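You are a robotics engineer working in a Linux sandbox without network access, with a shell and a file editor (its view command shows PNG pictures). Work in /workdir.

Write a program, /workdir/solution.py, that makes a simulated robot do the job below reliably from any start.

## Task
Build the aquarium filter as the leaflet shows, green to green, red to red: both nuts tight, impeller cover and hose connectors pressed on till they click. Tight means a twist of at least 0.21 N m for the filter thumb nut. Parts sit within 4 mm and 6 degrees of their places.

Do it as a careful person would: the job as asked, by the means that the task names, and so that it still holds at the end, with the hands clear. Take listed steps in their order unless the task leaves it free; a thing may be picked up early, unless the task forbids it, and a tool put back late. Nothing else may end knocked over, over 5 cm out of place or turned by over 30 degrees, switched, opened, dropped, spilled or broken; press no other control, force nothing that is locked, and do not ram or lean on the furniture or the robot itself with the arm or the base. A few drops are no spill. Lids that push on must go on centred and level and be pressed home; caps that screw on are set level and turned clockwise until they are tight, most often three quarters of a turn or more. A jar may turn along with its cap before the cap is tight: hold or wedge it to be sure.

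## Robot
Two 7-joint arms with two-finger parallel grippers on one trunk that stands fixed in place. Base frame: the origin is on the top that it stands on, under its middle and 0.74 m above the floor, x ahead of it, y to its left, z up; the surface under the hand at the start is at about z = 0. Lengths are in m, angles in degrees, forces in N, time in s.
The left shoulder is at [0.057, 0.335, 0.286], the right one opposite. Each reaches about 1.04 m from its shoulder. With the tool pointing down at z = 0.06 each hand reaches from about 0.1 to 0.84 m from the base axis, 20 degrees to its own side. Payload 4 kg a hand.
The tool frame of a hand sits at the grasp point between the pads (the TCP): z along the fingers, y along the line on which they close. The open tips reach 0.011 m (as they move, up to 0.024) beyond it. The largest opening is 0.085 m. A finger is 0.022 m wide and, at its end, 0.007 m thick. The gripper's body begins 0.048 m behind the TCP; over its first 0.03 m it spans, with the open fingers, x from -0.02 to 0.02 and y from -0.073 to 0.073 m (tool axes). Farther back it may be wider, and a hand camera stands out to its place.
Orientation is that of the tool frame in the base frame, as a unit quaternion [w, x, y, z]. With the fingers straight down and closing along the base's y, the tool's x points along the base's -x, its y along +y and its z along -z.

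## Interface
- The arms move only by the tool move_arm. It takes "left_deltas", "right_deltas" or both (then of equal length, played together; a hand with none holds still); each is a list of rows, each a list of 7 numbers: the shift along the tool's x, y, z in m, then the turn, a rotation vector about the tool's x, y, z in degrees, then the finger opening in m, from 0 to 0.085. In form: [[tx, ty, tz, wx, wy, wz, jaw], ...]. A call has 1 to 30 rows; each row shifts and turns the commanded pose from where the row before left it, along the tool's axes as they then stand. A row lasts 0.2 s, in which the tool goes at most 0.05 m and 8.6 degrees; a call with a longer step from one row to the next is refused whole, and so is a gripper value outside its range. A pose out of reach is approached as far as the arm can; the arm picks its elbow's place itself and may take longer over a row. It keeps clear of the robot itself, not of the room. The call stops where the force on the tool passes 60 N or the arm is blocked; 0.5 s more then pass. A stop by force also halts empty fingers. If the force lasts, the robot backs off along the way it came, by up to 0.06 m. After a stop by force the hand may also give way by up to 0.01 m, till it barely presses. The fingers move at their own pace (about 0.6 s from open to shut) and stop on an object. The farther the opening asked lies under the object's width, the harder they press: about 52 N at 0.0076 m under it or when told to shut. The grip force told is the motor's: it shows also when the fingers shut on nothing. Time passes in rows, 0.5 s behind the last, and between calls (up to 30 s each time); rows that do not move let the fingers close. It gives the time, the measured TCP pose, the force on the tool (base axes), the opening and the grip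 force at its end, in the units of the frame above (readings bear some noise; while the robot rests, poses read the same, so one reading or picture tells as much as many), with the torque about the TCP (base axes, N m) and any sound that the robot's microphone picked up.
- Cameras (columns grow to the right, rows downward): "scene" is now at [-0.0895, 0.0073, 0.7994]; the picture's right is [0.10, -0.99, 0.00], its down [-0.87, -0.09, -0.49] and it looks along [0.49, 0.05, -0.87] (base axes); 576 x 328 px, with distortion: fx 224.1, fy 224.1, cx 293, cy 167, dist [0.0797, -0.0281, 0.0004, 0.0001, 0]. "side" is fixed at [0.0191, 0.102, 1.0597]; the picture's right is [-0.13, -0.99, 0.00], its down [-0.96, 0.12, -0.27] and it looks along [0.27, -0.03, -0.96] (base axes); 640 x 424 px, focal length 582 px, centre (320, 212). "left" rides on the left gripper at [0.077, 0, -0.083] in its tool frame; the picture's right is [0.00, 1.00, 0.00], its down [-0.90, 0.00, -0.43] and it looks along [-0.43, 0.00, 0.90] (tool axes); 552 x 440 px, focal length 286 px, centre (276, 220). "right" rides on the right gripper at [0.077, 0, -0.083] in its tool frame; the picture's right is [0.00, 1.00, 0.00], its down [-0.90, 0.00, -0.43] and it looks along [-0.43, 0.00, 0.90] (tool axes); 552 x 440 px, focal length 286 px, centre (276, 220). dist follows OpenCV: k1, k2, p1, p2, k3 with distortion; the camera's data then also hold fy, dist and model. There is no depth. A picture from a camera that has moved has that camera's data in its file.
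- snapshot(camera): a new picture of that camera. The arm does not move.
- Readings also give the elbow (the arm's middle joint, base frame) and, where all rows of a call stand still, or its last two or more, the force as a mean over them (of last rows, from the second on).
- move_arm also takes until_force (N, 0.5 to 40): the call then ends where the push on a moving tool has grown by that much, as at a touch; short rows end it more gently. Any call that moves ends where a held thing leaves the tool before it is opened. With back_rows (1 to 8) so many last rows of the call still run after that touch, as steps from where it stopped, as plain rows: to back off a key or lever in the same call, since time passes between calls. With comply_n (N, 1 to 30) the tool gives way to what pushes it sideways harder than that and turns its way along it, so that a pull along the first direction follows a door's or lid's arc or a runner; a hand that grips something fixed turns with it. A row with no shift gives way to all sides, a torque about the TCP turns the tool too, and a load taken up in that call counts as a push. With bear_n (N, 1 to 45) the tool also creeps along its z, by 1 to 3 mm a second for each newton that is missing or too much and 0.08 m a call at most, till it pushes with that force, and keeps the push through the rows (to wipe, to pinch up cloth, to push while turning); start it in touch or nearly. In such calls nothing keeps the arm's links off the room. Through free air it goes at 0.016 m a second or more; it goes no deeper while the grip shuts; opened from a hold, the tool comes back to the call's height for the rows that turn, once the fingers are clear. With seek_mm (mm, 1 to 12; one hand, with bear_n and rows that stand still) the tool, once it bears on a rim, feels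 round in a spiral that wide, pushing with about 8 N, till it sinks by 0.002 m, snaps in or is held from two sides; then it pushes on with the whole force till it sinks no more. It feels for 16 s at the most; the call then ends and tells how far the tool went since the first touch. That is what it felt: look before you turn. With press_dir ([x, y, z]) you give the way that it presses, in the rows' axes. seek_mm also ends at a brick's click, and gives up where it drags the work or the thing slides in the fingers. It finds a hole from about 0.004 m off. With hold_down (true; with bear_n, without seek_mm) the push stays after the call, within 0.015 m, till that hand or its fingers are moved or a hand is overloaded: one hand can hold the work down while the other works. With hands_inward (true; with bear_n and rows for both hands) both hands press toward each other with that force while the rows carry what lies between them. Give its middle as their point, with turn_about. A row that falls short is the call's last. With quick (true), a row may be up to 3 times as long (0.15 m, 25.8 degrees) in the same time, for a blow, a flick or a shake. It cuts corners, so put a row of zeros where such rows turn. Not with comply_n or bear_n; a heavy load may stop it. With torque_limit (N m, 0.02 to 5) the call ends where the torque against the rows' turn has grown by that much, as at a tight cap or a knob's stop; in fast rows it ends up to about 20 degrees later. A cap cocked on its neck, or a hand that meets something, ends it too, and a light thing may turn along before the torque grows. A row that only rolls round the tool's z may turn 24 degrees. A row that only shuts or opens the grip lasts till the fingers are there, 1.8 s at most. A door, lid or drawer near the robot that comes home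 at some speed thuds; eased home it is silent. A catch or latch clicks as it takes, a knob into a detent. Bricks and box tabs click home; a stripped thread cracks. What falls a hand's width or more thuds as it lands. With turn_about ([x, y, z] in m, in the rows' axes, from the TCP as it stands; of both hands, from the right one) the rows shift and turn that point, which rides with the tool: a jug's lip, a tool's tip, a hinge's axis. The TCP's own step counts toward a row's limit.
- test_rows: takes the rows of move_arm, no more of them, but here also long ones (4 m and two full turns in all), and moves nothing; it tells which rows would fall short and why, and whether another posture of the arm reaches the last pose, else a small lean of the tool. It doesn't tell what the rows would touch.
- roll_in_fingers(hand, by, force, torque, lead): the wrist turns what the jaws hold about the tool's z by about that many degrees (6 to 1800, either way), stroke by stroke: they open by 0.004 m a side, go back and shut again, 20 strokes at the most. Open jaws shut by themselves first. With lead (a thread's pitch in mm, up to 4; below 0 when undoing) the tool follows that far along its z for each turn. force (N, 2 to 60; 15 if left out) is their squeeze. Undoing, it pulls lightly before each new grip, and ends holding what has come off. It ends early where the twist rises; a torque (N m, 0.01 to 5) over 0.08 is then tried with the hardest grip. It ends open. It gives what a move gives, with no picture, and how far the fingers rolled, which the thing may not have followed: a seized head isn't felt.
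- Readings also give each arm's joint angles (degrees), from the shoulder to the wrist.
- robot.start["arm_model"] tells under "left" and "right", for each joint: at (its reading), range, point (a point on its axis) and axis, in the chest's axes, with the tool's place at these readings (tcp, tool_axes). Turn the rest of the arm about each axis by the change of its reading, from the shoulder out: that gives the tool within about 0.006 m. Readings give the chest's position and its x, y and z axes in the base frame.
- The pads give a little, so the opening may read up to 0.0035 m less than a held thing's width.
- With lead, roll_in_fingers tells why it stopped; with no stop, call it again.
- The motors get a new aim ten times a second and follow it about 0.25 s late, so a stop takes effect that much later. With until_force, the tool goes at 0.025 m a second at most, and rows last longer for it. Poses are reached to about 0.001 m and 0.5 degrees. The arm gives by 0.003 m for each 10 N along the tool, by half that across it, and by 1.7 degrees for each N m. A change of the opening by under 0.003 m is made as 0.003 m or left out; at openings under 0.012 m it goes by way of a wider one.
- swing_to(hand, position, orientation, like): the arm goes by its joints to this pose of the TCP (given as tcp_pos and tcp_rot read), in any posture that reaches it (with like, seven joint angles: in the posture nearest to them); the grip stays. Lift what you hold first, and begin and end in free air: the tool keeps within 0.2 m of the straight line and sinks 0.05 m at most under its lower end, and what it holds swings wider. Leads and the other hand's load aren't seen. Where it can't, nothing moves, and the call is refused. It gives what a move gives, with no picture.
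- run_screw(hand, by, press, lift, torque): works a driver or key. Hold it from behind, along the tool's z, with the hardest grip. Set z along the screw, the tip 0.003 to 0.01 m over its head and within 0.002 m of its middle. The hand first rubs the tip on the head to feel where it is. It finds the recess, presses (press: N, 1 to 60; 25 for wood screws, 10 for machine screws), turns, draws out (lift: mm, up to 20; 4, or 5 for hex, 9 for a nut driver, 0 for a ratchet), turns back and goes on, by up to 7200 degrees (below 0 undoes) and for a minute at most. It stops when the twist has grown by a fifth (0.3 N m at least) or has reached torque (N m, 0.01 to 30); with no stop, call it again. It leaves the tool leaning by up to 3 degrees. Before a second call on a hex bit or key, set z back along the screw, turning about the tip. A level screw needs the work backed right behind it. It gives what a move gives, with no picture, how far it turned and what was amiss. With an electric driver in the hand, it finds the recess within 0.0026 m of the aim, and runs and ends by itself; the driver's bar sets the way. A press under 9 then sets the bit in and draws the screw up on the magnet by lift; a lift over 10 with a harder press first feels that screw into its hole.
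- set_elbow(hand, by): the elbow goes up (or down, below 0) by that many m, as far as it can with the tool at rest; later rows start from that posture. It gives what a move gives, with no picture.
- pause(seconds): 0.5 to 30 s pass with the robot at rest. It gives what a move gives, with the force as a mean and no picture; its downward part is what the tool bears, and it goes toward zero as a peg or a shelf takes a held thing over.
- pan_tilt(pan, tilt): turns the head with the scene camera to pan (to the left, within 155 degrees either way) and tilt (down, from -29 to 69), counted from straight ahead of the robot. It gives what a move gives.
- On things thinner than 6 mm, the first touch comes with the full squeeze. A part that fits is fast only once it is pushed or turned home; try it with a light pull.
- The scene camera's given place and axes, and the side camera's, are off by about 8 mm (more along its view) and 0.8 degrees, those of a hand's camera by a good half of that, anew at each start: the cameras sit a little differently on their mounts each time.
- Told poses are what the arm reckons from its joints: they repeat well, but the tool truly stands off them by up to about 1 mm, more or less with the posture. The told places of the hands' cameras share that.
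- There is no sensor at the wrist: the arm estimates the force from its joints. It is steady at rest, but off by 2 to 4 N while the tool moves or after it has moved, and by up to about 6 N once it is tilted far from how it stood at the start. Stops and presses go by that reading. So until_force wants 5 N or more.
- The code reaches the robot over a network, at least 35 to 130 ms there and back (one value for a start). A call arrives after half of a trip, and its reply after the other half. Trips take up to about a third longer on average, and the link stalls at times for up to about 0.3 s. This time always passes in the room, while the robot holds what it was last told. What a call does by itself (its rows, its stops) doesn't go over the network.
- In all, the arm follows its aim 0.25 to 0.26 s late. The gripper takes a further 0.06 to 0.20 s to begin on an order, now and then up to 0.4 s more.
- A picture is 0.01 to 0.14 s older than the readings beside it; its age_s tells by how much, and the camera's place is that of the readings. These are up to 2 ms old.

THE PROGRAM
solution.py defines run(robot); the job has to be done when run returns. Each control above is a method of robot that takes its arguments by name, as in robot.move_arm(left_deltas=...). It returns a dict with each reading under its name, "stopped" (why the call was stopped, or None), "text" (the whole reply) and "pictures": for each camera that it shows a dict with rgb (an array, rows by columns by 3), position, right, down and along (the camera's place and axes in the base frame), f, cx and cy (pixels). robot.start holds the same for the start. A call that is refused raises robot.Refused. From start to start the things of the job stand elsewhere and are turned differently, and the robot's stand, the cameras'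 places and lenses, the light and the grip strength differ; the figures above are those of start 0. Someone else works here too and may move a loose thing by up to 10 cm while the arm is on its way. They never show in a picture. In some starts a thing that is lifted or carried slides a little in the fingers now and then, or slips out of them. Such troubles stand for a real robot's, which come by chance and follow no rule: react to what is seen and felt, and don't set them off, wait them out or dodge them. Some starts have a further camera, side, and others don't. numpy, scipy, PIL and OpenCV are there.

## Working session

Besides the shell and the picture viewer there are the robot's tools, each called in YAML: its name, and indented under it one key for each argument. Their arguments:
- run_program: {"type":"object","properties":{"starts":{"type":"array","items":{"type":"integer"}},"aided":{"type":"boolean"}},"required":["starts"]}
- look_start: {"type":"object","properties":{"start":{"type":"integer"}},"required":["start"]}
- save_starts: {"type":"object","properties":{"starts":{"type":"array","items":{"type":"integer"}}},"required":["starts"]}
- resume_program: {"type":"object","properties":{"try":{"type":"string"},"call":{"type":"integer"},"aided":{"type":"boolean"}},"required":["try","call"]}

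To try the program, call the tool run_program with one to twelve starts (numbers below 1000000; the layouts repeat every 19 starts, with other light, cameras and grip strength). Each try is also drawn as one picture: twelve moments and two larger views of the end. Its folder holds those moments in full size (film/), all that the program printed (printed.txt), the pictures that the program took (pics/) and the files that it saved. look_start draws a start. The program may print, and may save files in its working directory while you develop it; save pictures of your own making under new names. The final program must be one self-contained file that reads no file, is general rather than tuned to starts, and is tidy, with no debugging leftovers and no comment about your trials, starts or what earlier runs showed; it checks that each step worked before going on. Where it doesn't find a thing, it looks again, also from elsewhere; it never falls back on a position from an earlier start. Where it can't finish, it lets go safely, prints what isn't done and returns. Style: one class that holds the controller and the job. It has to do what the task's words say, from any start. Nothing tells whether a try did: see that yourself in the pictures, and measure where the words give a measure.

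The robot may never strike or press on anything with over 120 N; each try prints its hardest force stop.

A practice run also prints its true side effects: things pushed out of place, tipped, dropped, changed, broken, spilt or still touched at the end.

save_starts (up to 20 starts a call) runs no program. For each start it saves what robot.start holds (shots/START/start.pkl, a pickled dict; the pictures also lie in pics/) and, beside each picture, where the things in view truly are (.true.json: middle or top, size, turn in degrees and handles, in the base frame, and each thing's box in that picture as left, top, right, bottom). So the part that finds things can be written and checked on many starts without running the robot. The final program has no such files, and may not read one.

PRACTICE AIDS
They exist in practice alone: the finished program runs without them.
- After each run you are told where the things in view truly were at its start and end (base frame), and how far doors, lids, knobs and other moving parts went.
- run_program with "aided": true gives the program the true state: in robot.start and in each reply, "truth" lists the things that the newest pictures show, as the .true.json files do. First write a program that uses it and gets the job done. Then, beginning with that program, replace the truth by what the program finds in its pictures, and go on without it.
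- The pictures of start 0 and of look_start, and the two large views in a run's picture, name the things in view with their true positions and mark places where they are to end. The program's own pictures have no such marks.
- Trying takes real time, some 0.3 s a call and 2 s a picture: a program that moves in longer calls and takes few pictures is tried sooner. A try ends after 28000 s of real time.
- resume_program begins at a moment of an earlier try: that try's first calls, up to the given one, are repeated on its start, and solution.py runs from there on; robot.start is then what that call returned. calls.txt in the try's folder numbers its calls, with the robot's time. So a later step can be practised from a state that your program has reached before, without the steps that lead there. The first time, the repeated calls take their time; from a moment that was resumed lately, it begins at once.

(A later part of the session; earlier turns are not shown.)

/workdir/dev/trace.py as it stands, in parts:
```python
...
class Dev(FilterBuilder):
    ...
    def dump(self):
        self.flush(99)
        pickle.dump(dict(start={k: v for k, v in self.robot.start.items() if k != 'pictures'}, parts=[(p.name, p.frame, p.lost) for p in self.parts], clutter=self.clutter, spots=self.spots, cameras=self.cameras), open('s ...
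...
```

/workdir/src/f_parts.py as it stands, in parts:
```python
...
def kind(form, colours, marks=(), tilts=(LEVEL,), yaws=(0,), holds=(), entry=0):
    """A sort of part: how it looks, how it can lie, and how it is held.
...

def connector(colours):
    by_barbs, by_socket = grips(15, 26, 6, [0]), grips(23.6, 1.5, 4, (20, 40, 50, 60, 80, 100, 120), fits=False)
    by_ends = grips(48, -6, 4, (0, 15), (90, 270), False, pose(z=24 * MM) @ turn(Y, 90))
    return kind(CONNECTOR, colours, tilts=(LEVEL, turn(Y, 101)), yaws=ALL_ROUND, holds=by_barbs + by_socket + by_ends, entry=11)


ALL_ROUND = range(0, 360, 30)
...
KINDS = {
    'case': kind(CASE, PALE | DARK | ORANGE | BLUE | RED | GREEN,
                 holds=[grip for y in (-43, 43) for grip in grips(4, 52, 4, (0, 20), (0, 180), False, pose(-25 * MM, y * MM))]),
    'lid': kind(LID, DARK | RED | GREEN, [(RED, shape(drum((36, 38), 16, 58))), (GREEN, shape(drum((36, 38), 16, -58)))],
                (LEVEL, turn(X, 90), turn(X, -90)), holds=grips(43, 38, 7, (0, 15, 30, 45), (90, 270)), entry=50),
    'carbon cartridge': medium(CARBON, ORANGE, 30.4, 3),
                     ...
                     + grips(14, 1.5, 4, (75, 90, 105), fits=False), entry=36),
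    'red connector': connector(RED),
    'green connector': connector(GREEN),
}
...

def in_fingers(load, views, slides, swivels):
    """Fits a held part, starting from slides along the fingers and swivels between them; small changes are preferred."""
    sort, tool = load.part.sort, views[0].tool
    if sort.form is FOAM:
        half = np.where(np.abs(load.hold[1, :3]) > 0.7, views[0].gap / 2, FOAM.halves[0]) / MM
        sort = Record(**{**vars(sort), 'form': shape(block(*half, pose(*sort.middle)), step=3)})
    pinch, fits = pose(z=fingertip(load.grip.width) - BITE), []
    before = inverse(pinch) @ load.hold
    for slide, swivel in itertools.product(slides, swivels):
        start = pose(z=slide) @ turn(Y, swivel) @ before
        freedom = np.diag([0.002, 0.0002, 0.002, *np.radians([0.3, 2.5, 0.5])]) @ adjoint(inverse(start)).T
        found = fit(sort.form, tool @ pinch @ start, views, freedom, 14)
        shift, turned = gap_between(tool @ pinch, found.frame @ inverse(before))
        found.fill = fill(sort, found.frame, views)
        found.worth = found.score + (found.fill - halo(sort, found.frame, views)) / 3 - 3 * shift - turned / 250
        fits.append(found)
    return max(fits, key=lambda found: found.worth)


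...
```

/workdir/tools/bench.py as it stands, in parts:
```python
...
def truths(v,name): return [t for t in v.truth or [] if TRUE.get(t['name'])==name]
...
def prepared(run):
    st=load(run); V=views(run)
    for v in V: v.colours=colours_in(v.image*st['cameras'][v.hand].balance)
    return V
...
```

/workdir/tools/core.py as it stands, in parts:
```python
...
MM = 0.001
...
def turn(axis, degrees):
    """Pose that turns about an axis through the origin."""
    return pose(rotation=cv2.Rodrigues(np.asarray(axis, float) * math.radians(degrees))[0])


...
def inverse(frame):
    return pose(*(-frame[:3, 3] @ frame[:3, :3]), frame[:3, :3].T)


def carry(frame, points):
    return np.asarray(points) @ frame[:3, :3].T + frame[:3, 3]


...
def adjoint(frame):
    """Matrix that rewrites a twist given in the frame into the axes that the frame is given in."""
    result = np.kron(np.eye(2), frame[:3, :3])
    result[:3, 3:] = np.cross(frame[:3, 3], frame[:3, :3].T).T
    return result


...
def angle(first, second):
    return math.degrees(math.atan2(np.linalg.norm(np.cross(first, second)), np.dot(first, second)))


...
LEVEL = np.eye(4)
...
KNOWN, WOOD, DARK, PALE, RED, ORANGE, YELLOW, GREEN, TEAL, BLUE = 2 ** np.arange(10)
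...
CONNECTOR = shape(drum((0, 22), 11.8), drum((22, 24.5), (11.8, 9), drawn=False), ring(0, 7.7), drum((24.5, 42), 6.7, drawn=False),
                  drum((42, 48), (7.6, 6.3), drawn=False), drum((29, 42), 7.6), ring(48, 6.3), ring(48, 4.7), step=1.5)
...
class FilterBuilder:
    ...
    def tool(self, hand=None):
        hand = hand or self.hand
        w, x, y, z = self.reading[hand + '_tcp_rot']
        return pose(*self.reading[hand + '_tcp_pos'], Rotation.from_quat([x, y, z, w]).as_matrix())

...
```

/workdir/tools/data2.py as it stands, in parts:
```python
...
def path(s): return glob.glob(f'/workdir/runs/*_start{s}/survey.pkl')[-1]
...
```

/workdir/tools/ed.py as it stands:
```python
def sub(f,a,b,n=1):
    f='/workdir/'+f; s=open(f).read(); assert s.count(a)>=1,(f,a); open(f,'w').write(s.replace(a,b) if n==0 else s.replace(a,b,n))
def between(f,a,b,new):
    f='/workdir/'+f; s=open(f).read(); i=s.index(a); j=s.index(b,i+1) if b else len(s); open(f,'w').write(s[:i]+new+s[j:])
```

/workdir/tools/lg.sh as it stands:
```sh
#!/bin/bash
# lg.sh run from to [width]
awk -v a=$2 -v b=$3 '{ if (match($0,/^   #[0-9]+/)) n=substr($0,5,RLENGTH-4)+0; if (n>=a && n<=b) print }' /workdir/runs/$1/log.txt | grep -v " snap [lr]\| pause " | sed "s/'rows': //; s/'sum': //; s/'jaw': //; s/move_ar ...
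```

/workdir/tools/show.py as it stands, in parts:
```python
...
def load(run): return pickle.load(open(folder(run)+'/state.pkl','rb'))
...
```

```bash
cd /workdir && cat tools/b5.py; cat tools/lib.py | head -40; cat tools/bench.py
```

```text
from bench import *
RUNS=['015_start%d'%s for s in (39,40,43,53,55,57)]
def conn_events():
    if os.path.exists('/tmp/conn.pkl'): return pickle.load(open('/tmp/conn.pkl','rb'))
    out=[]
    for run in RUNS:
        for v in prepared(run):
            if len(v.notes)>3: continue
            for form,frame in v.notes:
                if abs(form.solids[0].half[0]-.0118)>1e-4: continue
                c=carry(frame,[0,0,.024]); T=[t for t in v.truth or [] if 'connector' in t['name']]
                if not T: continue
                t=min(T,key=lambda t:np.linalg.norm(c-t['centre']))
                if np.linalg.norm(c-t['centre'])>0.012: continue
                v2=Record(**{k:x for k,x in vars(v).items() if k not in('notes','hiders','others')}); v2.image=v.image.astype(np.uint8)
                out.append(Record(run=run,v=v2,frame=frame,t=t,name=TRUE[t['name']],held=getattr(v,'held',None) is not None and np.allclose(v.held,frame)))
    pickle.dump(out,open('/tmp/conn.pkl','wb')); return out
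E=conn_events()
def view_of(e): return Record(**{**vars(e.v),'image':e.v.image.astype(np.float32),'hiders':[(gripper(e.v.gap),e.v.tool)]})
def model(r=11.8,h=22,rb=7.3,rt=6.3,rh=4.8,top=48,rs=7.7,zb=42,drawn=True):
    return shape(drum((0,h),r),drum((h,24.5),(r,9),drawn=False),ring(0,rs),drum((24.5,top),rt,drawn=False),drum((28,zb),rb,drawn=drawn),ring(top,rt),ring(top,rh),step=1.5)
def evaluate(form,label,sub=3):
    rng=np.random.default_rng(0); R=collections.defaultdict(list)
    for e in E[::sub]:
        v=view_of(e); start=pose(*(e.t['centre']-carry(e.frame,[0,0,.024])))@e.frame
        f=fit(form,start,[v],np.diag([.001]*3+[.02,.02,0])[:5],6)
        if e.held: 
            pin=v.tool@pose(z=fingertip(v.gap)-BITE); fr=np.diag([0.002, 0.0002, 0.002, *np.radians([0.3, 2.5, 0.5])])@adjoint(inverse(inverse(pin)@start)).T; f=fit(form,start,[v],fr,8)
        d=(carry(f.frame,[0,0,.024])-e.t['centre'])/MM; ray=carry(f.frame,[0,0,.024])-v.frame[:3,3]; ray/=np.linalg.norm(ray)
        R[('held' if e.held else 'free')+('-up' if e.t['tilt']<30 and abs(v.tool[2,2])>.95 else '-other')].append((np.linalg.norm(d),d@ray,angle(f.frame[:3,2],Z)-e.t['tilt'],f.score))
    print(label,'|'.join(' %s n%d err %.1f/%.1f ray %.1f tilt %.1f score %.2f/%.2f '%(k,len(r),np.median(r,0)[0],np.max(r,0)[0],np.mean(r,0)[1],np.std(r,0)[2],np.mean(r,0)[3],np.min(r,0)[3]) for k,r in sorted(R.items())),flush=True)
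if __name__=='__main__':
    print(len(E)); H=collections.defaultdict(collections.Counter); names='KNOWN WOOD DARK PALE RED ORANGE YELLOW GREEN TEAL BLUE'.split()
    for e in E:
        p=KINDS[e.name].skin; c=colours_at(view_of(e),carry(e.frame,.8*p+.2*p.mean(0)))
        H[e.run,e.name,e.held].update(names[int(np.log2(x))] for x in c if x)
    for k,h in H.items(): n=sum(h.values()); print(k,{a:round(b/n,2) for a,b in h.most_common(4)})
    evaluate(CONNECTOR,'old'); evaluate(model(),'new'); evaluate(model(drawn=False),'nobarb')
    for kw in (dict(rt=6),dict(rt=6.6),dict(rh=4.4),dict(rh=5.2),dict(rb=7),dict(rb=7.6),dict(r=11.5),dict(r=12.1),dict(h=21),dict(h=23),dict(top=47.3)): evaluate(model(**kw),str(kw))
import glob,os,sys,pickle,json
sys.path.insert(0,'/workdir/tools')
from montage import montage
SRC=''.join(open(f).read() for f in sorted(glob.glob('/workdir/src/[a-y]_*.py')))
if open('/workdir/tools/core.py').read()!=SRC: open('/workdir/tools/core.%d'%os.getpid(),'w').write(SRC); os.rename('/workdir/tools/core.%d'%os.getpid(),'/workdir/tools/core.py')
from core import *
import core
def draw(view,items,scale=2,crop=None,gain=1.3,hiders=True):
    im=np.clip(view.image[...,::-1],0,255)/255.; im=(255*im**(1/gain)).astype(np.uint8)
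    pts=[]
    for form,frame in items:
        p=probe(form,frame,view,view.hiders if hiders else [],2)
        if p is not None: pts.append((p.pixels,(p.weight*(np.abs(p.offset)<0.8)).max(1)))
    x0,y0,x1,y1=0,0,im.shape[1],im.shape[0]
    if crop and pts:
        a=np.concatenate([p for p,_ in pts]); c=(a.min(0)+a.max(0))/2; h=max(a.max(0)-a.min(0))/2+12
        x0,y0=c-h; scale=crop/(2*h); size=(crop,crop)
    else: size=(int(x1*scale),int(y1*scale))
    im=cv2.warpAffine(im,np.array([[scale,0,-x0*scale],[0,scale,-y0*scale]]),size,flags=cv2.INTER_CUBIC)
    for p,w in pts:
        for q,k in zip(p,w): cv2.circle(im,tuple(np.rint((q-[x0,y0])*scale*16).astype(int)),16,(0,255,0) if k>0.4 else (255,0,255),-1,cv2.LINE_AA,4)
    return im
# replays track fits from perturbed true poses
from show import *
import collections,time
_src=open('/workdir/dev/base.py').read(); exec(_src[_src.index('def fmt('):_src.index('class Spy')])
def name_of(form):
    out=[n for n,s in KINDS.items() if len(form.solids)>=len(s.form.solids) and np.allclose(form.solids[0].half,s.form.solids[0].half,atol=6e-4) and (n=='case' or len(form.solids)==len(s.form.solids))]
    return out
def truths(v,name): return [t for t in v.truth or [] if TRUE.get(t['name'])==name]
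def tframe(t,name,like):
    sort=KINDS[name]; mid=np.array([0,0,.06]) if name=='case' else sort.middle
    f=pose(*t['centre'])@turn(Z,t['yaw'])@pose(*-mid)
    return min((f@w for w in [turn(Z,a) for a in range(0,360,180 if not sort.round else 60)]),key=lambda g:gap_between(g,like)[1])
def prepared(run):
    st=load(run); V=views(run)
    for v in V: v.colours=colours_in(v.image*st['cameras'][v.hand].balance)
    return V
def events(run):
    for v in prepared(run):
        if len(v.notes)>3: continue
        for form,frame in v.notes:
            held=getattr(v,'held',None) is not None and np.allclose(v.held,frame)
            c=[(np.linalg.norm(carry(frame,KINDS[n].middle)-t['centre']),n,t) for n in name_of(form) for t in truths(v,n)]
            if not c: continue
            d,n,t=min(c,key=lambda x:x[0]); form0=form
            if d>0.04 or t['tilt']>1: continue
            others=[(f,g) for f,g in v.notes if f is not form]
            yield Record(run=run,v=v,name=n,form=form,old=frame,true=tframe(t,n,frame),held=held,others=others)
def sort_of(e):
    if e.name=='case' and 'DRAW' in os.environ:
        e.form=shape(*e.form.solids[:len(CASE.solids)],*[Record(**{**vars(s),'drawn':bool(eval(os.environ['DRAW']))}) for s in e.form.solids[len(CASE.solids):]],step=3)
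    return kind(e.form,KINDS['case'].colours) if e.name=='case' else KINDS[e.name]
def stats(R):
    for n,r in sorted(R.items()):
        r=np.array(r); e=r[:,:3]; lat=np.hypot(e[:,0],e[:,1])
        print('%-22s n %3d lat med %.1f p90 %.1f max %.1f | z mean %.1f sd %.1f max %.1f | rot p90 %.1f max %.1f | score p10 %.2f min %.2f | bad %d'%(n,len(r),np.median(lat),np.quantile(lat,.9),lat.max(),e[:,2].mean(),e[:,2].std(),np.abs(e[:,2]).max(),np.quantile(r[:,3],.9),r[:,3].max(),np.quantile(r[:,4],.1),r[:,4].min(),(np.abs(e).max(1)>2.8).sum()))
def err(e,f):
    s=KINDS[e.name]; d=(carry(f.frame,s.middle)-carry(e.true,s.middle))/MM
    return [*d, angle(f.frame[:3,2],Z) if s.round else gap_between(f.frame,e.true)[1], f.score]
RUNS=['012_start%d'%s for s in (29,31,32,33,34,35,36,37,45,60)]
if 'SET' in os.environ: exec(os.environ['SET'],vars(core))
if __name__=='__main__':
    rng=np.random.default_rng(1); R=collections.defaultdict(list); t0=time.process_time(); sorts={}
    for run in RUNS[int(sys.argv[1])::int(sys.argv[2])]:
        for e in events(run):
            if len(sys.argv)>3 and e.name not in sys.argv[3:]: continue
            v=Record(**{**vars(e.v),'hiders':e.v.hiders+e.others})
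            if e.held:
                name,hold,grip,score=v.load; true=inverse(v.tool)@e.true
                pin=pose(z=fingertip(grip.width)-BITE); h=pin@pose(rng.normal()*.0012,0,rng.normal()*.0012)@turn(Y,rng.normal()*1.2)@inverse(pin)@true
                L=Record(part=Record(sort=KINDS[name]),hold=h,grip=grip); f=in_fingers(L,[v],[0],[0])
                if f.score<0.55: f=in_fingers(L,[v],(-0.006,0,0.006,0.012),range(-32,33,8))
            else:
                key=(e.name,len(e.form.solids),run); s=sorts.get(key) or sorts.setdefault(key,sort_of(e))
                start=pose(*rng.normal(size=2)*.0017)@e.true@turn(Z,rng.normal()*math.degrees(.0015/s.size)); f=match(s,start,[v],play(s,start,0.002,0.0006))
            r=err(e,f); R[e.name+(' held' if e.held else '')].append(r)
            if np.abs(r[:3]).max()>2.8: print(' ',run[4:],e.v.n,e.name,e.held,np.round(r,2))
    stats(R); print('cpu',time.process_time()-t0)
```

```bash
cd /workdir && cat > /tmp/e2.py <<'EOF'
import sys; sys.path.insert(0,'/workdir/tools')
from ed import *
sub('src/f_parts.py','def in_fingers(load, views, slides, swivels):','def in_fingers(load, views, slides=(0,), swivels=(0,), slack=1.0):')
sub('src/f_parts.py',"freedom = np.diag([0.002, 0.0002, 0.002, *np.radians([0.3, 2.5, 0.5])]) @ adjoint(inverse(start)).T","freedom = np.diag([0.002 * slack, 0.0002, 0.002 * slack, *np.radians([0.3, 2.5 * slack, 0.5])]) @ adjoint(inverse(start)).T")
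sub('src/f_parts.py',"""def connector(colours):""","""def connector(colours, mark):""")
sub('src/f_parts.py',"return kind(CONNECTOR, colours, tilts=(LEVEL, turn(Y, 101)), yaws=ALL_ROUND, holds=by_barbs + by_socket + by_ends, entry=11)","return kind(CONNECTOR, colours, [(mark, CONNECTOR)], (LEVEL, turn(Y, 101)), ALL_ROUND, by_barbs + by_socket + by_ends, 11)")
sub('src/f_parts.py',"connector(RED)","connector(RED | ORANGE, RED)")
sub('src/f_parts.py',"connector(GREEN)","connector(GREEN, GREEN)")
EOF
python3 /tmp/e2.py; cat > tools/b7.py <<'EOF'
# replays in-hand fits from the hold at the pick
from bench import *
RUNS=['015_start%d'%s for s in (39,40,43,53,55,57,79)]
def seqs(run):
    S=[];last=None
    for v in prepared(run):
        if not hasattr(v,'load') or not hasattr(v,'held'): last=None; continue
        name,hold,grip,score=v.load
        if score==0 or last is None: S.append([])
        S[-1].append(v); last=v
    return S
if __name__=='__main__':
  R=collections.defaultdict(list)
  for run in RUNS[int(sys.argv[1])::2]:
    for s in seqs(run):
        name,hold,grip,score=s[0].load
        if score: continue
        sort=KINDS[name]; L=Record(part=Record(sort=sort),hold=hold,grip=grip)
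        for v in s:
            T=truths(v,name)
            if not T: continue
            c=carry(v.tool@hold,sort.middle); t=min(T,key=lambda t:np.linalg.norm(c-t['centre']))
            v2=Record(**{**vars(v),'hiders':v.hiders+[(KINDS[n].form,f) for n,f in v.others]})
            a=in_fingers(L,[v2],slack=0.2); b=in_fingers(L,[v2])
            E=[(carry(f,sort.middle)-t['centre'])@v.tool[:3,:3]/MM for f in (v.tool@hold,a.frame,b.frame)]
            print(run[4:],v.n,name[:9],'lean',grip.lean,grip.fits,'none',E[0].round(1),'tight',E[1].round(1),'%.2f'%a.score,'loose',E[2].round(1),'%.2f'%b.score,'d %.2f'%(b.score-a.score),'tilt',t['tilt'],'%.0f %.0f'%(angle(a.frame[:3,2],Z),angle(b.frame[:3,2],Z)),flush=True)
            R[name,grip.fits].append([*E,np.array([a.score,b.score,0])])
  pickle.dump(dict(R),open('/tmp/b7_%s.pkl'%sys.argv[1],'wb'))
EOF
export OMP_NUM_THREADS=1; (python3 tools/b7.py 0 > /tmp/b7_0.txt 2>&1 & python3 tools/b7.py 1 > /tmp/b7_1.txt 2>&1; wait); tail -3 /tmp/b7_0.txt; cat > /tmp/s.py <<'EOF'
import pickle,numpy as np,collections
np.set_printoptions(precision=1,suppress=True,linewidth=200)
R=collections.defaultdict(list)
for k in '01':
    for a,b in pickle.load(open(f'/tmp/b7_{k}.pkl','rb')).items(): R[a]+=b
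for k,r in sorted(R.items()):
    r=np.array(r); d=r[:,3,1]-r[:,3,0]
    print(k,len(r)); 
    for j,n in enumerate(('none','tight','loose')): print('   ',n,'mean',r[:,j].mean(0),'sd',r[:,j].std(0),'max',np.abs(r[:,j]).max(0))
    print('    score tight %.2f/%.2f loose %.2f/%.2f d p50 %.2f p90 %.2f'%(r[:,3,0].mean(),r[:,3,0].min(),r[:,3,1].mean(),r[:,3,1].min(),np.median(d),np.quantile(d,.9)))
EOF
python3 /tmp/s.py
```

```text
start79 276 black foa lean 15 True none [-1.4  0.1 -4.4] tight [-0.3  0.2 -3.3] 0.37 loose [-2.   0.1  2.2] 0.68 d 0.31 tilt 1 0 0
start79 299 lid lean 15 True none [-0.4  0.6  0.4] tight [-0.1  0.5  0. ] 0.69 loose [-0.1  0.5  0. ] 0.70 d 0.01 tilt 0 0 0
start79 305 lid lean 15 True none [0.  0.  0.5] tight [ 0.3 -0.1  0.2] 0.71 loose [ 0.3 -0.1  0.2] 0.71 d -0.00 tilt 0 0 0
('black foam', True) 21
    none mean [-0.1 -0.3 -2.4] sd [1.1 0.4 1.2] max [2.7 0.9 5.2]
    tight mean [-1.  -0.2 -1.7] sd [0.7 0.5 1.4] max [2.3 1.  4.1]
    loose mean [-1.4 -0.3  1.6] sd [0.5 0.5 0.5] max [2.1 1.  2.4]
    score tight 0.52/0.37 loose 0.74/0.64 d p50 0.22 p90 0.30
('blue foam', False) 2
    none mean [ 0.1 -0.  -2.2] sd [0.2 0.  0.3] max [0.3 0.  2.4]
    tight mean [-0.  -0.3 -1.1] sd [0.2 0.  0.4] max [0.2 0.3 1.5]
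    loose mean [-1.1  0.   0.8] sd [0.2 0.  0.2] max [1.3 0.1 1. ]
    score tight 0.62/0.61 loose 0.84/0.84 d p50 0.22 p90 0.22
('blue foam', True) 22
    none mean [-0.7 -0.1 -2.7] sd [1.2 0.5 2. ] max [3.4 1.5 5.9]
    tight mean [-1.  -0.1 -2.3] sd [0.8 0.5 2.3] max [2.  1.4 5.8]
    loose mean [-1.  -0.1  1.3] sd [0.5 0.5 0.4] max [1.8 1.4 2.1]
    score tight 0.59/0.47 loose 0.82/0.74 d p50 0.27 p90 0.33
('carbon cartridge', True) 21
    none mean [-0.7 -0.1  1.1] sd [0.6 0.5 0.6] max [1.9 1.  2.5]
    tight mean [-0.8 -0.1  0.8] sd [0.4 0.5 0.4] max [1.6 1.1 1.4]
    loose mean [-0.8 -0.1  0.8] sd [0.4 0.5 0.4] max [1.6 1.1 1.6]
    score tight 0.78/0.65 loose 0.79/0.65 d p50 0.00 p90 0.05
('cover', False) 2
    none mean [ 0.9 -0.2 -0.4] sd [0.  0.2 0.3] max [1.  0.4 0.7]
    tight mean [ 0.8 -0.2 -1. ] sd [0.  0.2 0.3] max [0.8 0.4 1.3]
    loose mean [ 1.1 -0.2 -1.4] sd [0.1 0.2 0.5] max [1.2 0.4 1.9]
    score tight 0.71/0.64 loose 0.71/0.65 d p50 0.01 p90 0.01
('cover', True) 21
    none mean [ 0.6 -0.3 -0.5] sd [0.7 0.6 0.5] max [2.2 1.7 1.3]
    tight mean [ 0.7 -0.3 -0.8] sd [0.5 0.6 0.4] max [1.9 1.6 1.5]
    loose mean [ 0.9 -0.3 -1. ] sd [0.5 0.6 0.4] max [2.1 1.6 1.9]
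    score tight 0.69/0.52 loose 0.70/0.53 d p50 0.01 p90 0.01
('green connector', False) 8
    none mean [ 0.   0.  -0.4] sd [0.6 0.3 0.8] max [1.3 0.8 1.6]
    tight mean [ 0.1  0.  -0.6] sd [0.5 0.3 0.4] max [1.1 0.8 1.2]
    loose mean [ 0.3  0.  -0.8] sd [0.7 0.4 0.4] max [1.7 0.9 1.3]
    score tight 0.65/0.55 loose 0.65/0.58 d p50 -0.00 p90 0.02
('green connector', True) 24
    none mean [ 1.1  0.  -0.1] sd [0.5 0.3 0.5] max [1.9 0.7 1. ]
    tight mean [ 0.7  0.  -0.5] sd [0.4 0.3 0.4] max [1.3 0.8 1.4]
    loose mean [0.3 0.  0.1] sd [0.4 0.4 0.5] max [1.  0.8 1.2]
    score tight 0.63/0.57 loose 0.65/0.58 d p50 0.02 p90 0.03
('grid', True) 42
    none mean [-0.  -0.  -0.5] sd [0.7 0.5 0.3] max [1.5 1.1 1.3]
    tight mean [ 0.1  0.  -0.4] sd [0.5 0.5 0.3] max [1.2 0.9 1.1]
    loose mean [ 0.1  0.  -0.4] sd [0.5 0.5 0.3] max [1.2 0.9 1.3]
    score tight 0.88/0.83 loose 0.88/0.82 d p50 0.00 p90 0.01
('impeller', True) 21
    none mean [-0.1 -0.1  0.6] sd [0.6 0.6 0.4] max [1.3 1.2 1.3]
    tight mean [-0.2 -0.2  0.4] sd [0.6 0.6 0.3] max [1.2 1.2 0.8]
    loose mean [-0.1 -0.2  0.4] sd [0.5 0.6 0.4] max [1.  1.2 1.3]
    score tight 0.73/0.62 loose 0.73/0.62 d p50 0.01 p90 0.01
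('lid', True) 22
    none mean [ 0.3  0.2 -1.4] sd [0.6 0.6 3.3] max [ 2.   1.4 10.5]
    tight mean [ 0.4  0.3 -1.7] sd [0.8 0.6 3.1] max [ 2.   1.4 10.6]
    loose mean [ 0.3  0.3 -1.3] sd [0.9 0.6 3.1] max [ 3.   1.4 12.8]
    score tight 0.59/0.22 loose 0.62/0.28 d p50 0.00 p90 0.06
('nut', False) 16
    none mean [-2.3 -0.2  0.5] sd [2.7 0.5 2.3] max [5.3 1.5 4.8]
    tight mean [-2.3 -0.2  0.4] sd [2.7 0.5 2.5] max [5.2 1.7 4.8]
    loose mean [-2.  -0.2 -0.2] sd [2.3 0.5 2.8] max [5.2 1.7 5.7]
    score tight 0.62/0.45 loose 0.67/0.48 d p50 0.03 p90 0.13
('nut', True) 39
    none mean [ 0.2 -0.2  0.4] sd [1.1 0.5 1.1] max [2.7 1.6 2.9]
    tight mean [ 0.1 -0.1  0.4] sd [1.  0.5 1.1] max [2.2 1.7 2.6]
    loose mean [ 0.  -0.1  0.4] sd [0.6 0.5 1.6] max [1.6 1.7 3.8]
    score tight 0.59/0.43 loose 0.59/0.47 d p50 0.01 p90 0.03
('red connector', False) 25
    none mean [ 0.1 -0.1 -0.8] sd [0.8 0.6 0.7] max [1.5 1.6 2.2]
    tight mean [ 0.1 -0.1 -0.8] sd [0.7 0.6 0.7] max [1.5 1.4 2.1]
    loose mean [-0.1 -0.1 -0.5] sd [0.8 0.6 0.8] max [1.5 1.4 2. ]
    score tight 0.61/0.48 loose 0.62/0.46 d p50 0.01 p90 0.04
('red connector', True) 30
    none mean [ 0.6 -0.2 -0.2] sd [0.8 0.5 0.4] max [1.6 1.4 1.1]
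    tight mean [ 0.3 -0.1 -0.5] sd [0.5 0.6 0.5] max [1.1 1.4 1.5]
    loose mean [-0.1 -0.1  0.1] sd [0.5 0.6 0.8] max [1.4 1.4 2.1]
    score tight 0.59/0.38 loose 0.61/0.38 d p50 0.02 p90 0.03
```

```bash
cd /workdir && cat > /tmp/e3.py <<'EOF'
import sys; sys.path.insert(0,'/workdir/tools')
from ed import *
sub('src/f_parts.py','def in_fingers(load, views, slides=(0,), swivels=(0,), slack=1.0):','def in_fingers(load, views, slides, swivels):')
sub('src/f_parts.py',"freedom = np.diag([0.002 * slack, 0.0002, 0.002 * slack, *np.radians([0.3, 2.5 * slack, 0.5])]) @ adjoint(inverse(start)).T","freedom = np.diag([0.002, 0.0002, 0.002, *np.radians([0.3, 2.5, 0.5])]) @ adjoint(inverse(start)).T")
EOF
python3 /tmp/e3.py; cat /tmp/b7_[01].txt | grep -E "\] 0\.[234][0-9] d " | cut -c1-170; echo; cat /tmp/b7_[01].txt | grep "nut.*False" | cut -c1-170
```

```text
start39 333 nut lean 35 False none [-1.5 -0.9 -1.1] tight [-0.9 -0.9 -0.6] 0.46 loose [-1.1 -0.9 -0.5] 0.49 d 0.03 tilt 0 0 1
start39 338 nut lean 35 False none [-1.3 -0.1 -0.7] tight [-0.7 -0.1 -0.2] 0.45 loose [-0.9 -0.1 -0.1] 0.48 d 0.03 tilt 10 10 8
start39 629 red conne lean 0 True none [-0.5  0.9 -0.6] tight [-0.5  1.  -0.9] 0.46 loose [-0.3  1.  -1.2] 0.46 d 0.00 tilt 1 1 1
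start39 669 red conne lean 0 True none [-0.4  0.4 -0.5] tight [-0.3  0.4 -0.8] 0.45 loose [ 0.5  0.4 -2.1] 0.47 d 0.02 tilt 1 1 1
start39 672 red conne lean 0 True none [ 0.6  0.5 -0.4] tight [ 0.6  0.6 -0.8] 0.38 loose [ 0.5  0.6 -0.6] 0.38 d 0.00 tilt 0 1 0
start39 713 red conne lean 0 True none [-0.2 -0.4 -0.2] tight [ 0.  -0.4 -0.2] 0.49 loose [-0.2 -0.4  0.1] 0.49 d 0.01 tilt 1 1 2
start39 716 red conne lean 0 True none [-1.2  0.3 -0.4] tight [-1.1  0.4 -0.6] 0.43 loose [-0.8  0.4 -1. ] 0.43 d 0.01 tilt 1 2 2
start55 351 nut lean 20 False none [-1.8 -1.5  0.1] tight [-1.4 -1.7  0.3] 0.48 loose [-1.3 -1.7  0.3] 0.49 d 0.00 tilt 0 0 1
start40 597 nut lean 0 True none [1.8 0.1 1.7] tight [1.4 0.  1.8] 0.43 loose [0.  0.1 3.4] 0.47 d 0.04 tilt 180 0 1
start53 311 lid lean 0 True none [  0.5  -0.4 -10.5] tight [  2.   -0.7 -10.2] 0.24 loose [  3.   -0.4 -12.8] 0.31 d 0.06 tilt 0 0 1
start53 314 lid lean 0 True none [  0.4   0.2 -10.3] tight [  1.7   0.2 -10.6] 0.22 loose [ 2.1  0.1 -9.2] 0.28 d 0.06 tilt 0 1 1
start53 403 red conne lean 15 False none [ 0.9  0.3 -0.4] tight [ 0.2  0.4 -0.6] 0.48 loose [-0.9  0.4  0.8] 0.46 d -0.02 tilt 101 101 101

start39 333 nut lean 35 False none [-1.5 -0.9 -1.1] tight [-0.9 -0.9 -0.6] 0.46 loose [-1.1 -0.9 -0.5] 0.49 d 0.03 tilt 0 0 1
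start39 338 nut lean 35 False none [-1.3 -0.1 -0.7] tight [-0.7 -0.1 -0.2] 0.45 loose [-0.9 -0.1 -0.1] 0.48 d 0.03 tilt 10 10 8
start55 351 nut lean 20 False none [-1.8 -1.5  0.1] tight [-1.4 -1.7  0.3] 0.48 loose [-1.3 -1.7  0.3] 0.49 d 0.00 tilt 0 0 1
start55 356 nut lean 20 False none [-1.2 -0.8 -0.6] tight [-0.7 -0.8 -0.3] 0.54 loose [-0.6 -0.8 -0.5] 0.55 d 0.00 tilt 1 1 0
start40 513 nut lean 135 False none [-4.1 -0.2 -0.5] tight [-4.6 -0.2 -1.1] 0.68 loose [-3.1 -0.2 -3.2] 0.82 d 0.14 tilt 0 179 180
start40 554 nut lean 135 False none [-4.1 -0.3 -0.1] tight [-4.6 -0.3 -0.7] 0.66 loose [-3.3 -0.2 -2.6] 0.77 d 0.12 tilt 90 91 90
start40 573 nut lean 45 False none [4.3 0.1 4.2] tight [4.  0.1 4.2] 0.51 loose [3.4 0.  1.7] 0.70 d 0.18 tilt 90 98 90
start40 578 nut lean 45 False none [3.5 0.3 4.8] tight [3.3 0.3 4.8] 0.51 loose [2.9 0.3 5.7] 0.58 d 0.07 tilt 180 8 10
start57 398 nut lean 135 False none [-2.   0.4 -2.9] tight [-2.5  0.4 -3.4] 0.87 loose [-2.4  0.4 -3.5] 0.87 d 0.01 tilt 0 180 180
start57 414 nut lean 135 False none [-2.8  0.  -2.8] tight [-3.3  0.1 -3.3] 0.79 loose [-2.7  0.1 -4.1] 0.83 d 0.05 tilt 90 90 90
start57 698 nut lean 55 False none [-4.2 -0.5  2.7] tight [-4.2 -0.4  2.7] 0.61 loose [-4.1 -0.5  2.6] 0.62 d 0.01 tilt 90 91 92
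start57 703 nut lean 55 False none [-5.2  0.4  2.8] tight [-5.2  0.5  2.9] 0.56 loose [-5.2  0.5  2.9] 0.57 d 0.00 tilt 178 1 1
start57 754 nut lean 135 False none [-2.4 -0.4 -1.4] tight [-2.9 -0.3 -1.9] 0.78 loose [-2.3 -0.3 -2.9] 0.86 d 0.08 tilt 0 180 180
start57 759 nut lean 135 False none [-4.2  0.2 -1.1] tight [-4.7  0.2 -1.6] 0.75 loose [-3.7  0.2 -3.1] 0.86 d 0.11 tilt 90 90 90
start57 778 nut lean 45 False none [-4.  -0.5  2.5] tight [-3.4 -0.6  2.8] 0.64 loose [-2.6 -0.6  2.1] 0.67 d 0.03 tilt 90 91 90
start57 783 nut lean 45 False none [-5.3 -0.1  2.1] tight [-4.6 -0.1  2.5] 0.60 loose [-4.4 -0.1  2.2] 0.61 d 0.01 tilt 179 1 1
```

```bash
cd /workdir && tools/lg.sh 015_start57 290 420 200 | grep -v REFUSED | head -120
```

```text
track case score 0.64 fill 0.99 n 491 (0.02 0.00 -0.84 | -0.01 -0.02 0.05) [310.0 71.1 -0.1 yaw -89.2 tilt 0.1] ERR 1.0 1.0 -0.1 tilt 0/0
confirm black foam off [ 0.5 -0.1 0.1] leeway 0.0035 tilt 0.1 ERR 0.8 0.5 -0.0 tilt 0/0
===== lid #290
pick lid left lean 0 fits True cost 1.4 cpu 61
 #291 t509 l {2, [-0.4, 0.2, -47.2], 61.0} -> [308.8, 150.0, 199.3] F [0.2, 1.6, -1.7] gap 61.1 0N 
 #292 t514 swing_to l {[0.441, -0.036, 0.2]} -> [441.6, -36.3, 200.1] F [-0.7, 1.3, -2.2] gap 61.1 0N 
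 #293 t515 l {2, [-0.0, -0.0, 69.7, 0.0, -0.0, -0.0], 61.0} -> [441.2, -36.4, 129.6] F [-1.5, 2.2, -1.2] gap 61.1 0N 
track lid score 0.70 fill 0.97 n 462 (-0.61 0.38 0.38 | 0.02 -0.02 -0.24) [440.7 -37.1 0.4 yaw 99.8 tilt 0.0] ERR 0.8 0.9 0.1 tilt 0/0
 #296 t518 l {2, [0.4, -0.6, 44.6, -0.0, 0.0, 0.2], 61.0} -> [441.3, -36.9, 85.3] F [-1.1, 0.4, -1.5] gap 61.1 0N 
track lid score 0.72 fill 0.96 n 434 (-0.25 0.22 0.04 | -0.01 -0.06 0.08) [440.6 -37.3 0.4 yaw 99.9 tilt 0.1] ERR 0.6 0.6 0.2 tilt 0/0
 #299 t520 l {1, [0.2, -0.3, 3.0, -0.1, -0.0, -0.1], 61.0} -> [440.4, -37.3, 82.5] F [-0.5, 0.0, -0.8] gap 61.1 0N 
 #300 t522 l {'until_force': 8, 6, [-0.0, -0.0, 22.0], 61.0} -> [440.3, -37.4, 59.8] F [-0.5, -0.1, -1.9] gap 61.1 0N 
 #301 t524 l {1, [0.0, 0.0, 0.0], 36.0} -> [440.3, -37.4, 60.0] F [-1.3, 0.8, -2.2] gap 44.0 51N 
 #302 t525 l {3, [0.0, 0.0, -30.0], 36.0} -> [440.9, -37.2, 90.8] F [-0.1, 1.8, -3.3] gap 44.0 51N 
load lid score 0.73 fill 0.93 n 376 tries 1 change (-0.35 0.04 -0.55 | -0.07 -0.31 0.10) ERR 1.3 1.3 0.3 tilt 0/0
 #305 t527 l {4, [0.0, 0.2, -109.3], 36.0} -> [440.7, -37.8, 193.0] F [0.9, -0.7, -0.7] gap 36.5 0N STOP row 4 (left hand): the held thing left the tool; the commanded pose is now the measured one 
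SETBACK #305 row 4 (left hand): the held thing left the tool; the commanded pose is now the measured one
 TRUTH #307 filter lid now [0.445, -0.035, 0.028] 103.0 0 was [0.44, -0.038, 0.028]
 #307 t530 l {'until_force': 7, 2, [0.0, -0.0, -7.1], 36.0} -> [440.7, -37.9, 200.7] F [1.0, -0.4, -0.7] gap 36.5 0N 
 #308 t531 l {1, [0.0, 0.0, 0.0], 85.0} -> [440.7, -37.9, 200.4] F [1.0, -0.4, -0.7] gap 85.1 0N 
 #309 t533 swing_to l {[0.401, -0.038, 0.32]} -> [400.7, -38.1, 320.8] F [0.0, 0.8, -0.6] gap 85.1 0N 
 #312 t544 swing_to l {[0.481, -0.038, 0.32]} -> [481.8, -37.7, 320.0] F [0.2, 0.9, -2.0] gap 85.1 0N 
 #315 t550 swing_to l {[0.441, -0.078, 0.32]} -> [441.3, -78.4, 319.7] F [1.5, 0.1, -2.7] gap 85.1 0N 
 #318 t560 swing_to l {[0.441, 0.002, 0.32]} -> [441.4, 2.6, 319.9] F [-0.3, -1.4, -0.6] gap 85.1 0N 
stock 7s lid [445.9 -33.7 0.0 yaw 102.6 tilt 0.0];
pick lid right lean 0 fits True cost 2.1 cpu 70
 #321 t577 swing_to l {[0.25, 0.7, 0.42]} -> [250.0, 699.7, 420.1] F [0.5, -0.3, -0.8] gap 85.1 0N 
 #322 t585 swing_to r {[0.446, -0.034, 0.28]} -> [445.7, -34.0, 280.1] F [0.9, -0.8, -2.0] gap 85.1 0N 
 #323 t587 r {5, [0.0, -0.0, 149.7, -0.0, 0.0, -0.0], 61.0} -> [445.8, -34.1, 130.2] F [0.3, -1.4, -1.9] gap 61.1 0N 
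track lid score 0.68 fill 0.97 n 468 (-0.04 0.61 0.51 | 0.02 -0.05 0.11) [445.3 -33.9 0.5 yaw 102.7 tilt 0.1] ERR 0.3 1.1 0.3 tilt 0/0
 #326 t589 r {2, [0.6, -0.1, 44.5, -0.0, 0.0, -0.1], 61.0} -> [445.5, -33.8, 86.3] F [-0.6, -0.5, -1.2] gap 61.1 0N 
track lid score 0.65 fill 0.96 n 448 (-0.16 0.42 0.15 | 0.02 -0.06 0.02) [444.9 -34.1 0.7 yaw 102.7 tilt 0.1] ERR -0.1 0.8 0.4 tilt 0/0
 #329 t592 r {1, [0.4, -0.2, 2.9, -0.1, 0.0, -0.0], 61.0} -> [445.0, -33.8, 83.4] F [-0.8, -0.5, -1.6] gap 61.1 0N 
 #330 t594 r {'until_force': 8, 6, [-0.0, -0.0, 22.0], 61.0} -> [444.8, -34.2, 60.8] F [0.4, -0.3, -0.5] gap 61.1 0N 
 #331 t595 r {1, [0.0, 0.0, 0.0], 36.0} -> [444.5, -34.2, 60.8] F [0.2, 0.0, -1.4] gap 44.0 51N 
 #332 t596 r {3, [0.0, 0.1, -30.0], 36.0} -> [445.3, -34.3, 91.6] F [-0.3, 1.9, -1.7] gap 44.5 0N 
SETBACK #334 the lid is out of the fingers
 #336 t600 r {'until_force': 7, 28, [-0.0, 0.2, -108.8], 36.0} -> [444.8, -34.7, 91.4] F [-0.1, 1.6, -1.4] gap 36.5 0N STOP row 1 (right hand): the held thing left the tool; the commanded pose is now 
 #337 t601 r {1, [0.0, 0.0, 0.0], 85.0} -> [445.0, -34.5, 91.1] F [-0.8, 2.0, -0.7] gap 85.1 0N 
 #338 t603 r {4, [-0.0, 0.2, -108.6], 85.0} -> [444.5, -35.2, 199.9] F [0.7, -0.1, -0.5] gap 85.1 0N 
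 #339 t604 swing_to r {[0.405, -0.034, 0.32]} -> [404.5, -34.1, 320.9] F [0.2, 0.3, -1.9] gap 85.1 0N 
 #342 t615 swing_to r {[0.485, -0.034, 0.32]} -> [484.7, -34.1, 319.9] F [-0.8, -1.5, -1.5] gap 85.1 0N 
 #345 t622 swing_to r {[0.445, -0.074, 0.32]} -> [445.0, -74.7, 320.1] F [-0.8, -0.7, -1.5] gap 85.1 0N 
 #348 t632 swing_to r {[0.445, 0.006, 0.32]} -> [445.2, 5.5, 320.3] F [-0.5, 0.1, -0.5] gap 85.1 0N 
stock 51s lid [441.5 -32.5 0.0 yaw 101.5 tilt 0.0];
pick lid right lean 15 fits True cost 2.2 cpu 124
 #351 t638 swing_to r {[0.438, -0.033, 0.2]} -> [437.8, -33.9, 199.9] F [0.6, 0.0, -1.8] gap 85.1 0N 
 #352 t640 r {2, [-17.5, 0.0, 65.3, -0.0, 0.0, -0.0], 61.0} -> [437.7, -33.0, 132.3] F [0.5, 1.1, -0.2] gap 61.1 0N 
track lid score 0.72 fill 0.96 n 473 (-0.21 0.24 0.72 | 0.01 -0.02 -0.01) [441.3 -32.7 0.7 yaw 101.5 tilt 0.0] ERR 1.3 1.2 0.5 tilt 0/0
 #355 t643 r {2, [-11.7, 0.2, 42.7, 0.0, -0.0, 0.0], 61.0} -> [437.1, -33.5, 87.7] F [-0.5, -1.0, -1.4] gap 61.1 0N 
track lid score 0.69 fill 0.91 n 452 (-0.00 0.30 0.10 | -0.03 -0.01 0.03) [441.0 -32.8 0.8 yaw 101.5 tilt 0.1] ERR 1.0 1.2 0.6 tilt 0/0
 #358 t646 r {1, [-1.1, 0.0, 2.7, 0.0, 0.0, -0.0], 61.0} -> [437.1, -33.5, 84.6] F [-0.3, -0.8, -1.0] gap 61.1 0N 
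 #359 t648 r {'until_force': 8, 6, [-5.7, 0.0, 21.2], 61.0} -> [437.6, -33.2, 62.8] F [0.0, -0.5, -0.6] gap 61.1 0N 
 TRUTH #360 filter lid now [0.44, -0.033, 0.028] 101.0 0 was [0.445, -0.035, 0.028]
 #360 t650 r {1, [0.0, 0.0, 0.0], 36.0} -> [437.4, -33.1, 63.2] F [-0.9, 1.5, -0.9] gap 44.0 51N 
 #361 t651 r {3, [7.8, -0.0, -29.0], 36.0} -> [437.1, -33.8, 93.9] F [0.6, 0.4, -4.0] gap 44.0 52N 
load lid score 0.57 fill 0.90 n 369 tries 1 change (-0.19 -0.06 0.02 | -0.11 0.06 0.08) ERR 0.4 0.3 0.8 tilt 0/0
 #364 t654 r {4, [27.7, -0.1, -103.2], 36.0} -> [436.9, -33.6, 200.5] F [0.3, -0.4, -4.1] gap 44.0 51N 
 #365 t656 r {2, [10.4, -0.0, -38.6], 36.0} -> [437.2, -33.7, 240.6] F [0.2, 0.3, -4.8] gap 44.0 51N 
 #366 t657 r {2, [10.4, -0.0, -38.6], 36.0} -> [437.6, -33.5, 280.4] F [0.1, 0.8, -3.7] gap 44.0 51N 
 #367 t666 swing_to r {[0.314, 0.071, 0.28]} -> [313.2, 70.9, 279.4] F [1.4, 0.7, -4.5] gap 44.0 51N 
 #368 t667 r {2, [-16.2, -0.2, 60.5, 0.0, 0.0, -0.0], 36.0} -> [313.9, 70.4, 217.2] F [0.9, 0.2, -1.9] gap 44.0 51N 
load lid score 0.64 fill 0.97 n 371 tries 1 change (-0.12 -0.02 0.01 | -0.07 0.18 -0.04) ERR -0.2 1.0 -0.3 tilt 0/0
track case score 0.72 fill 0.75 n 176 (0.15 -0.75 0.07 | 0.05 0.00 -0.01) [309.2 70.9 -0.0 yaw -89.2 tilt 0.1] ERR 0.2 0.8 -0.0 tilt 0/0
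 #371 t670 r {1, [-5.7, -0.1, 25.3, 0.1, -0.2, 0.1], 36.0} -> [312.7, 71.1, 191.0] F [0.1, 0.8, -2.5] gap 44.0 51N 
load lid score 0.64 fill 0.98 n 396 tries 1 change (-1.44 0.03 4.86 | 0.01 0.40 -0.13) ERR -0.5 1.1 0.5 tilt 1/0
track case score 0.70 fill 0.75 n 83 (-0.01 0.64 0.01 | 0.00 0.00 0.14) [309.9 71.0 -0.0 yaw -89.1 tilt 0.1] ERR 0.8 0.8 -0.0 tilt 0/0
 #374 t674 r {1, [0.9, -0.0, -5.0, 0.0, -0.4, -0.0], 36.0} -> [313.2, 71.3, 196.0] F [-0.5, 0.7, -3.4] gap 44.0 51N 
load lid score 0.67 fill 0.98 n 398 tries 1 change (0.09 -0.03 0.11 | 0.01 -0.28 0.01) ERR 0.4 1.4 0.4 tilt 0/0
track case score 0.76 fill 0.75 n 183 (-0.10 -0.57 -0.07 | -0.00 -0.00 -0.19) [309.3 71.1 -0.1 yaw -89.3 tilt 0.1] ERR 0.2 0.9 -0.1 tilt 0/0
 #377 t677 r {1, [-0.6, 0.1, 4.0, -0.1, 0.3, 0.2], 36.0} -> [312.7, 70.9, 192.5] F [-0.3, 1.1, -2.4] gap 44.0 51N 
 at (-0.13 0.34 54.96 | 0.11 0.02 -0.11)
 #378 t680 r {'until_force': 6, 12, [-3.0, 0.0, 11.6], 36.0} -> [313.4, 70.2, 179.5] F [0.2, -0.4, -3.1] gap 44.0 52N 
 at (0.61 1.02 41.96 | 0.11 0.02 -0.11)
 #379 t683 r {'until_force': 9, 13, [-9.3, 0.0, 35.8], 36.0} -> [312.5, 70.9, 142.2] F [-0.4, 0.5, -3.0] gap 44.0 51N 
 at (-0.02 0.11 4.66 | 0.11 0.02 -0.11)
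 #380 t686 r {'until_force': 6, 9, [-1.7, 0.0, 6.4], 36.0} -> [312.5, 70.5, 138.4] F [-0.8, 0.4, -2.6] gap 44.0 51N STOP row 9 (right hand): force 
 at (0.37 0.10 0.86 | 0.11 0.03 0.01)
 TRUTH #381 filter lid now [0.309, 0.07, 0.098] -89.0 0 was [0.44, -0.033, 0.028]
 #381 t687 r {1, [0.0, 0.0, 0.0], 51.0} -> [312.6, 70.6, 138.4] F [-0.8, 0.7, -1.2] gap 51.2 0N 
 #382 t688 r {3, [7.6, -0.0, -29.0], 51.0} -> [312.7, 71.0, 168.3] F [-0.4, -0.6, -3.2] gap 51.2 0N 
 #383 t690 r {1, [7.6, -0.0, -29.0], 85.0} -> [312.6, 70.3, 198.0] F [0.9, 2.1, -4.2] gap 85.1 0N 
track case score 0.82 fill 0.75 n 126 (-1.09 0.04 -0.39 | -0.01 -0.01 -0.03) [309.3 72.1 -0.5 yaw -89.3 tilt 0.1] ERR 0.3 2.0 -0.5 tilt 0/0
confirm lid off [ 0.7 -0.4 0.9] leeway 0.007 tilt 0.3 ERR -0.1 1.3 0.2 tilt 0/0
===== nut #385
pick nut right lean 135 fits False cost 1.0 cpu 129
 #386 t701 swing_to r {[0.274, -0.269, 0.2]} -> [274.1, -268.2, 200.1] F [0.7, -0.3, -2.3] gap 85.1 0N 
 #387 t702 r {3, [72.8, -0.7, 74.4, 0.0, -0.0, -0.0], 45.0} -> [274.3, -268.1, 95.7] F [-0.5, 0.4, -1.4] gap 45.1 0N 
track nut score 0.61 fill 0.99 n 76 (-1.69 0.53 -2.08 | 0.24 -1.35 -0.01) [261.4 -269.1 19.1 yaw 0.0 tilt 179.3] ERR -0.7 -0.1 1.6 tilt 179/0
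 #390 t705 r {2, [29.3, 0.3, 31.8, 0.2, -1.3, -0.2], 45.0} -> [273.5, -269.2, 52.4] F [-0.9, -1.6, -2.5] gap 45.1 0N 
track nut score 0.74 fill 0.99 n 64 (1.40 -0.02 -1.50 | 0.37 0.82 -0.00) [262.8 -269.1 20.5 yaw 0.0 tilt 179.7] ERR 0.8 -0.0 3.0 tilt 180/0 BAD
 #393 t707 r {1, [1.9, 0.0, 0.0, 0.3, 0.8, -0.3], 45.0} -> [274.2, -269.3, 51.7] F [-1.0, -1.0, -2.0] gap 45.1 0N 
 #394 t709 r {'until_force': 8, 6, [15.5, 0.1, 15.6], 45.0} -> [274.3, -269.7, 28.6] F [-1.0, -0.3, -1.9] gap 45.1 0N 
 #395 t711 r {1, [0.0, 0.0, 0.0], 23.0} -> [274.3, -269.8, 28.8] F [-1.2, -0.5, -1.2] gap 28.0 30N 
 #396 t712 r {3, [-21.2, -0.1, -21.3], 23.0} -> [274.2, -269.5, 60.1] F [0.2, 0.3, -4.1] gap 28.0 30N 
load nut score 0.87 fill 0.99 n 40 tries 1 change (-0.49 -0.03 -0.60 | -0.03 0.13 0.09) ERR 0.8 -0.5 4.2 tilt 180/0 BAD
set down [138.5 -140.0 13.8 yaw -63.4 tilt 90.0]
 #399 t716 r {5, [-99.2, -0.6, -99.6], 23.0} -> [274.1, -269.4, 200.5] F [-1.2, -0.5, -2.5] gap 28.0 30N 
 #404 t718 r {2, [-28.2, -0.2, -28.3], 23.0} -> [274.7, -269.2, 239.7] F [-0.1, 0.5, -4.0] gap 28.0 30N 
 #409 t721 r {2, [-28.2, -0.2, -28.3], 23.0} -> [274.6, -269.3, 279.8] F [0.6, 0.5, -3.0] gap 28.0 30N 
 #411 t731 swing_to r {[0.147, -0.14, 0.28]} -> [147.0, -139.7, 279.5] F [0.2, 0.6, -3.5] gap 28.0 30N 
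 #412 t734 r {7, [-151.6, -0.1, 152.3, 0.0, 0.0, -0.0], 23.0} -> [146.5, -139.7, 64.5] F [-0.6, -0.4, -3.2] gap 28.0 30N 
load nut score 0.83 fill 0.98 n 40 tries 1 change (0.45 0.02 -0.71 | -0.04 0.50 0.12) ERR 4.8 0.1 1.1 tilt 90/90 BAD
 #415 t737 r {4, [-25.1, -0.1, 25.6, 0.0, -0.5, -0.1], 23.0} -> [146.3, -139.9, 28.1] F [0.5, -0.7, -1.9] gap 28.0 30N 
 #416 t739 r {'until_force': 6, 9, [-6.3, -0.0, 6.4], 23.0} -> [146.8, -139.6, 25.1] F [0.9, -0.6, -1.6] gap 28.0 30N STOP row 7 (right hand): force 
 TRUTH #417 filter thumb nut now [0.126, -0.141, 0.013] 90.0 90 was [0.262, -0.269, 0.009]
 #417 t741 r {1, [0.0, 0.0, 0.0], 35.0} -> [146.8, -139.7, 25.1] F [0.5, -0.6, -2.2] gap 34.7 0N 
 #418 t742 r {3, [21.0, 0.0, -21.4], 35.0} -> [146.8, -139.9, 55.5] F [0.6, -1.1, -3.7] gap 34.7 0N 
 #419 t743 r {1, [21.0, 0.0, -21.4], 85.0} -> [146.3, -139.8, 85.1] F [0.3, -0.5, -3.6] gap 85.1 0N 
pick nut left lean 35 fits False cost 3.6 cpu 131
 #420 t746 r {4, [80.4, 0.2, -82.1], 85.0} -> [146.2, -140.1, 199.6] F [0.4, 0.4, -2.1] gap 85.1 0N 
```

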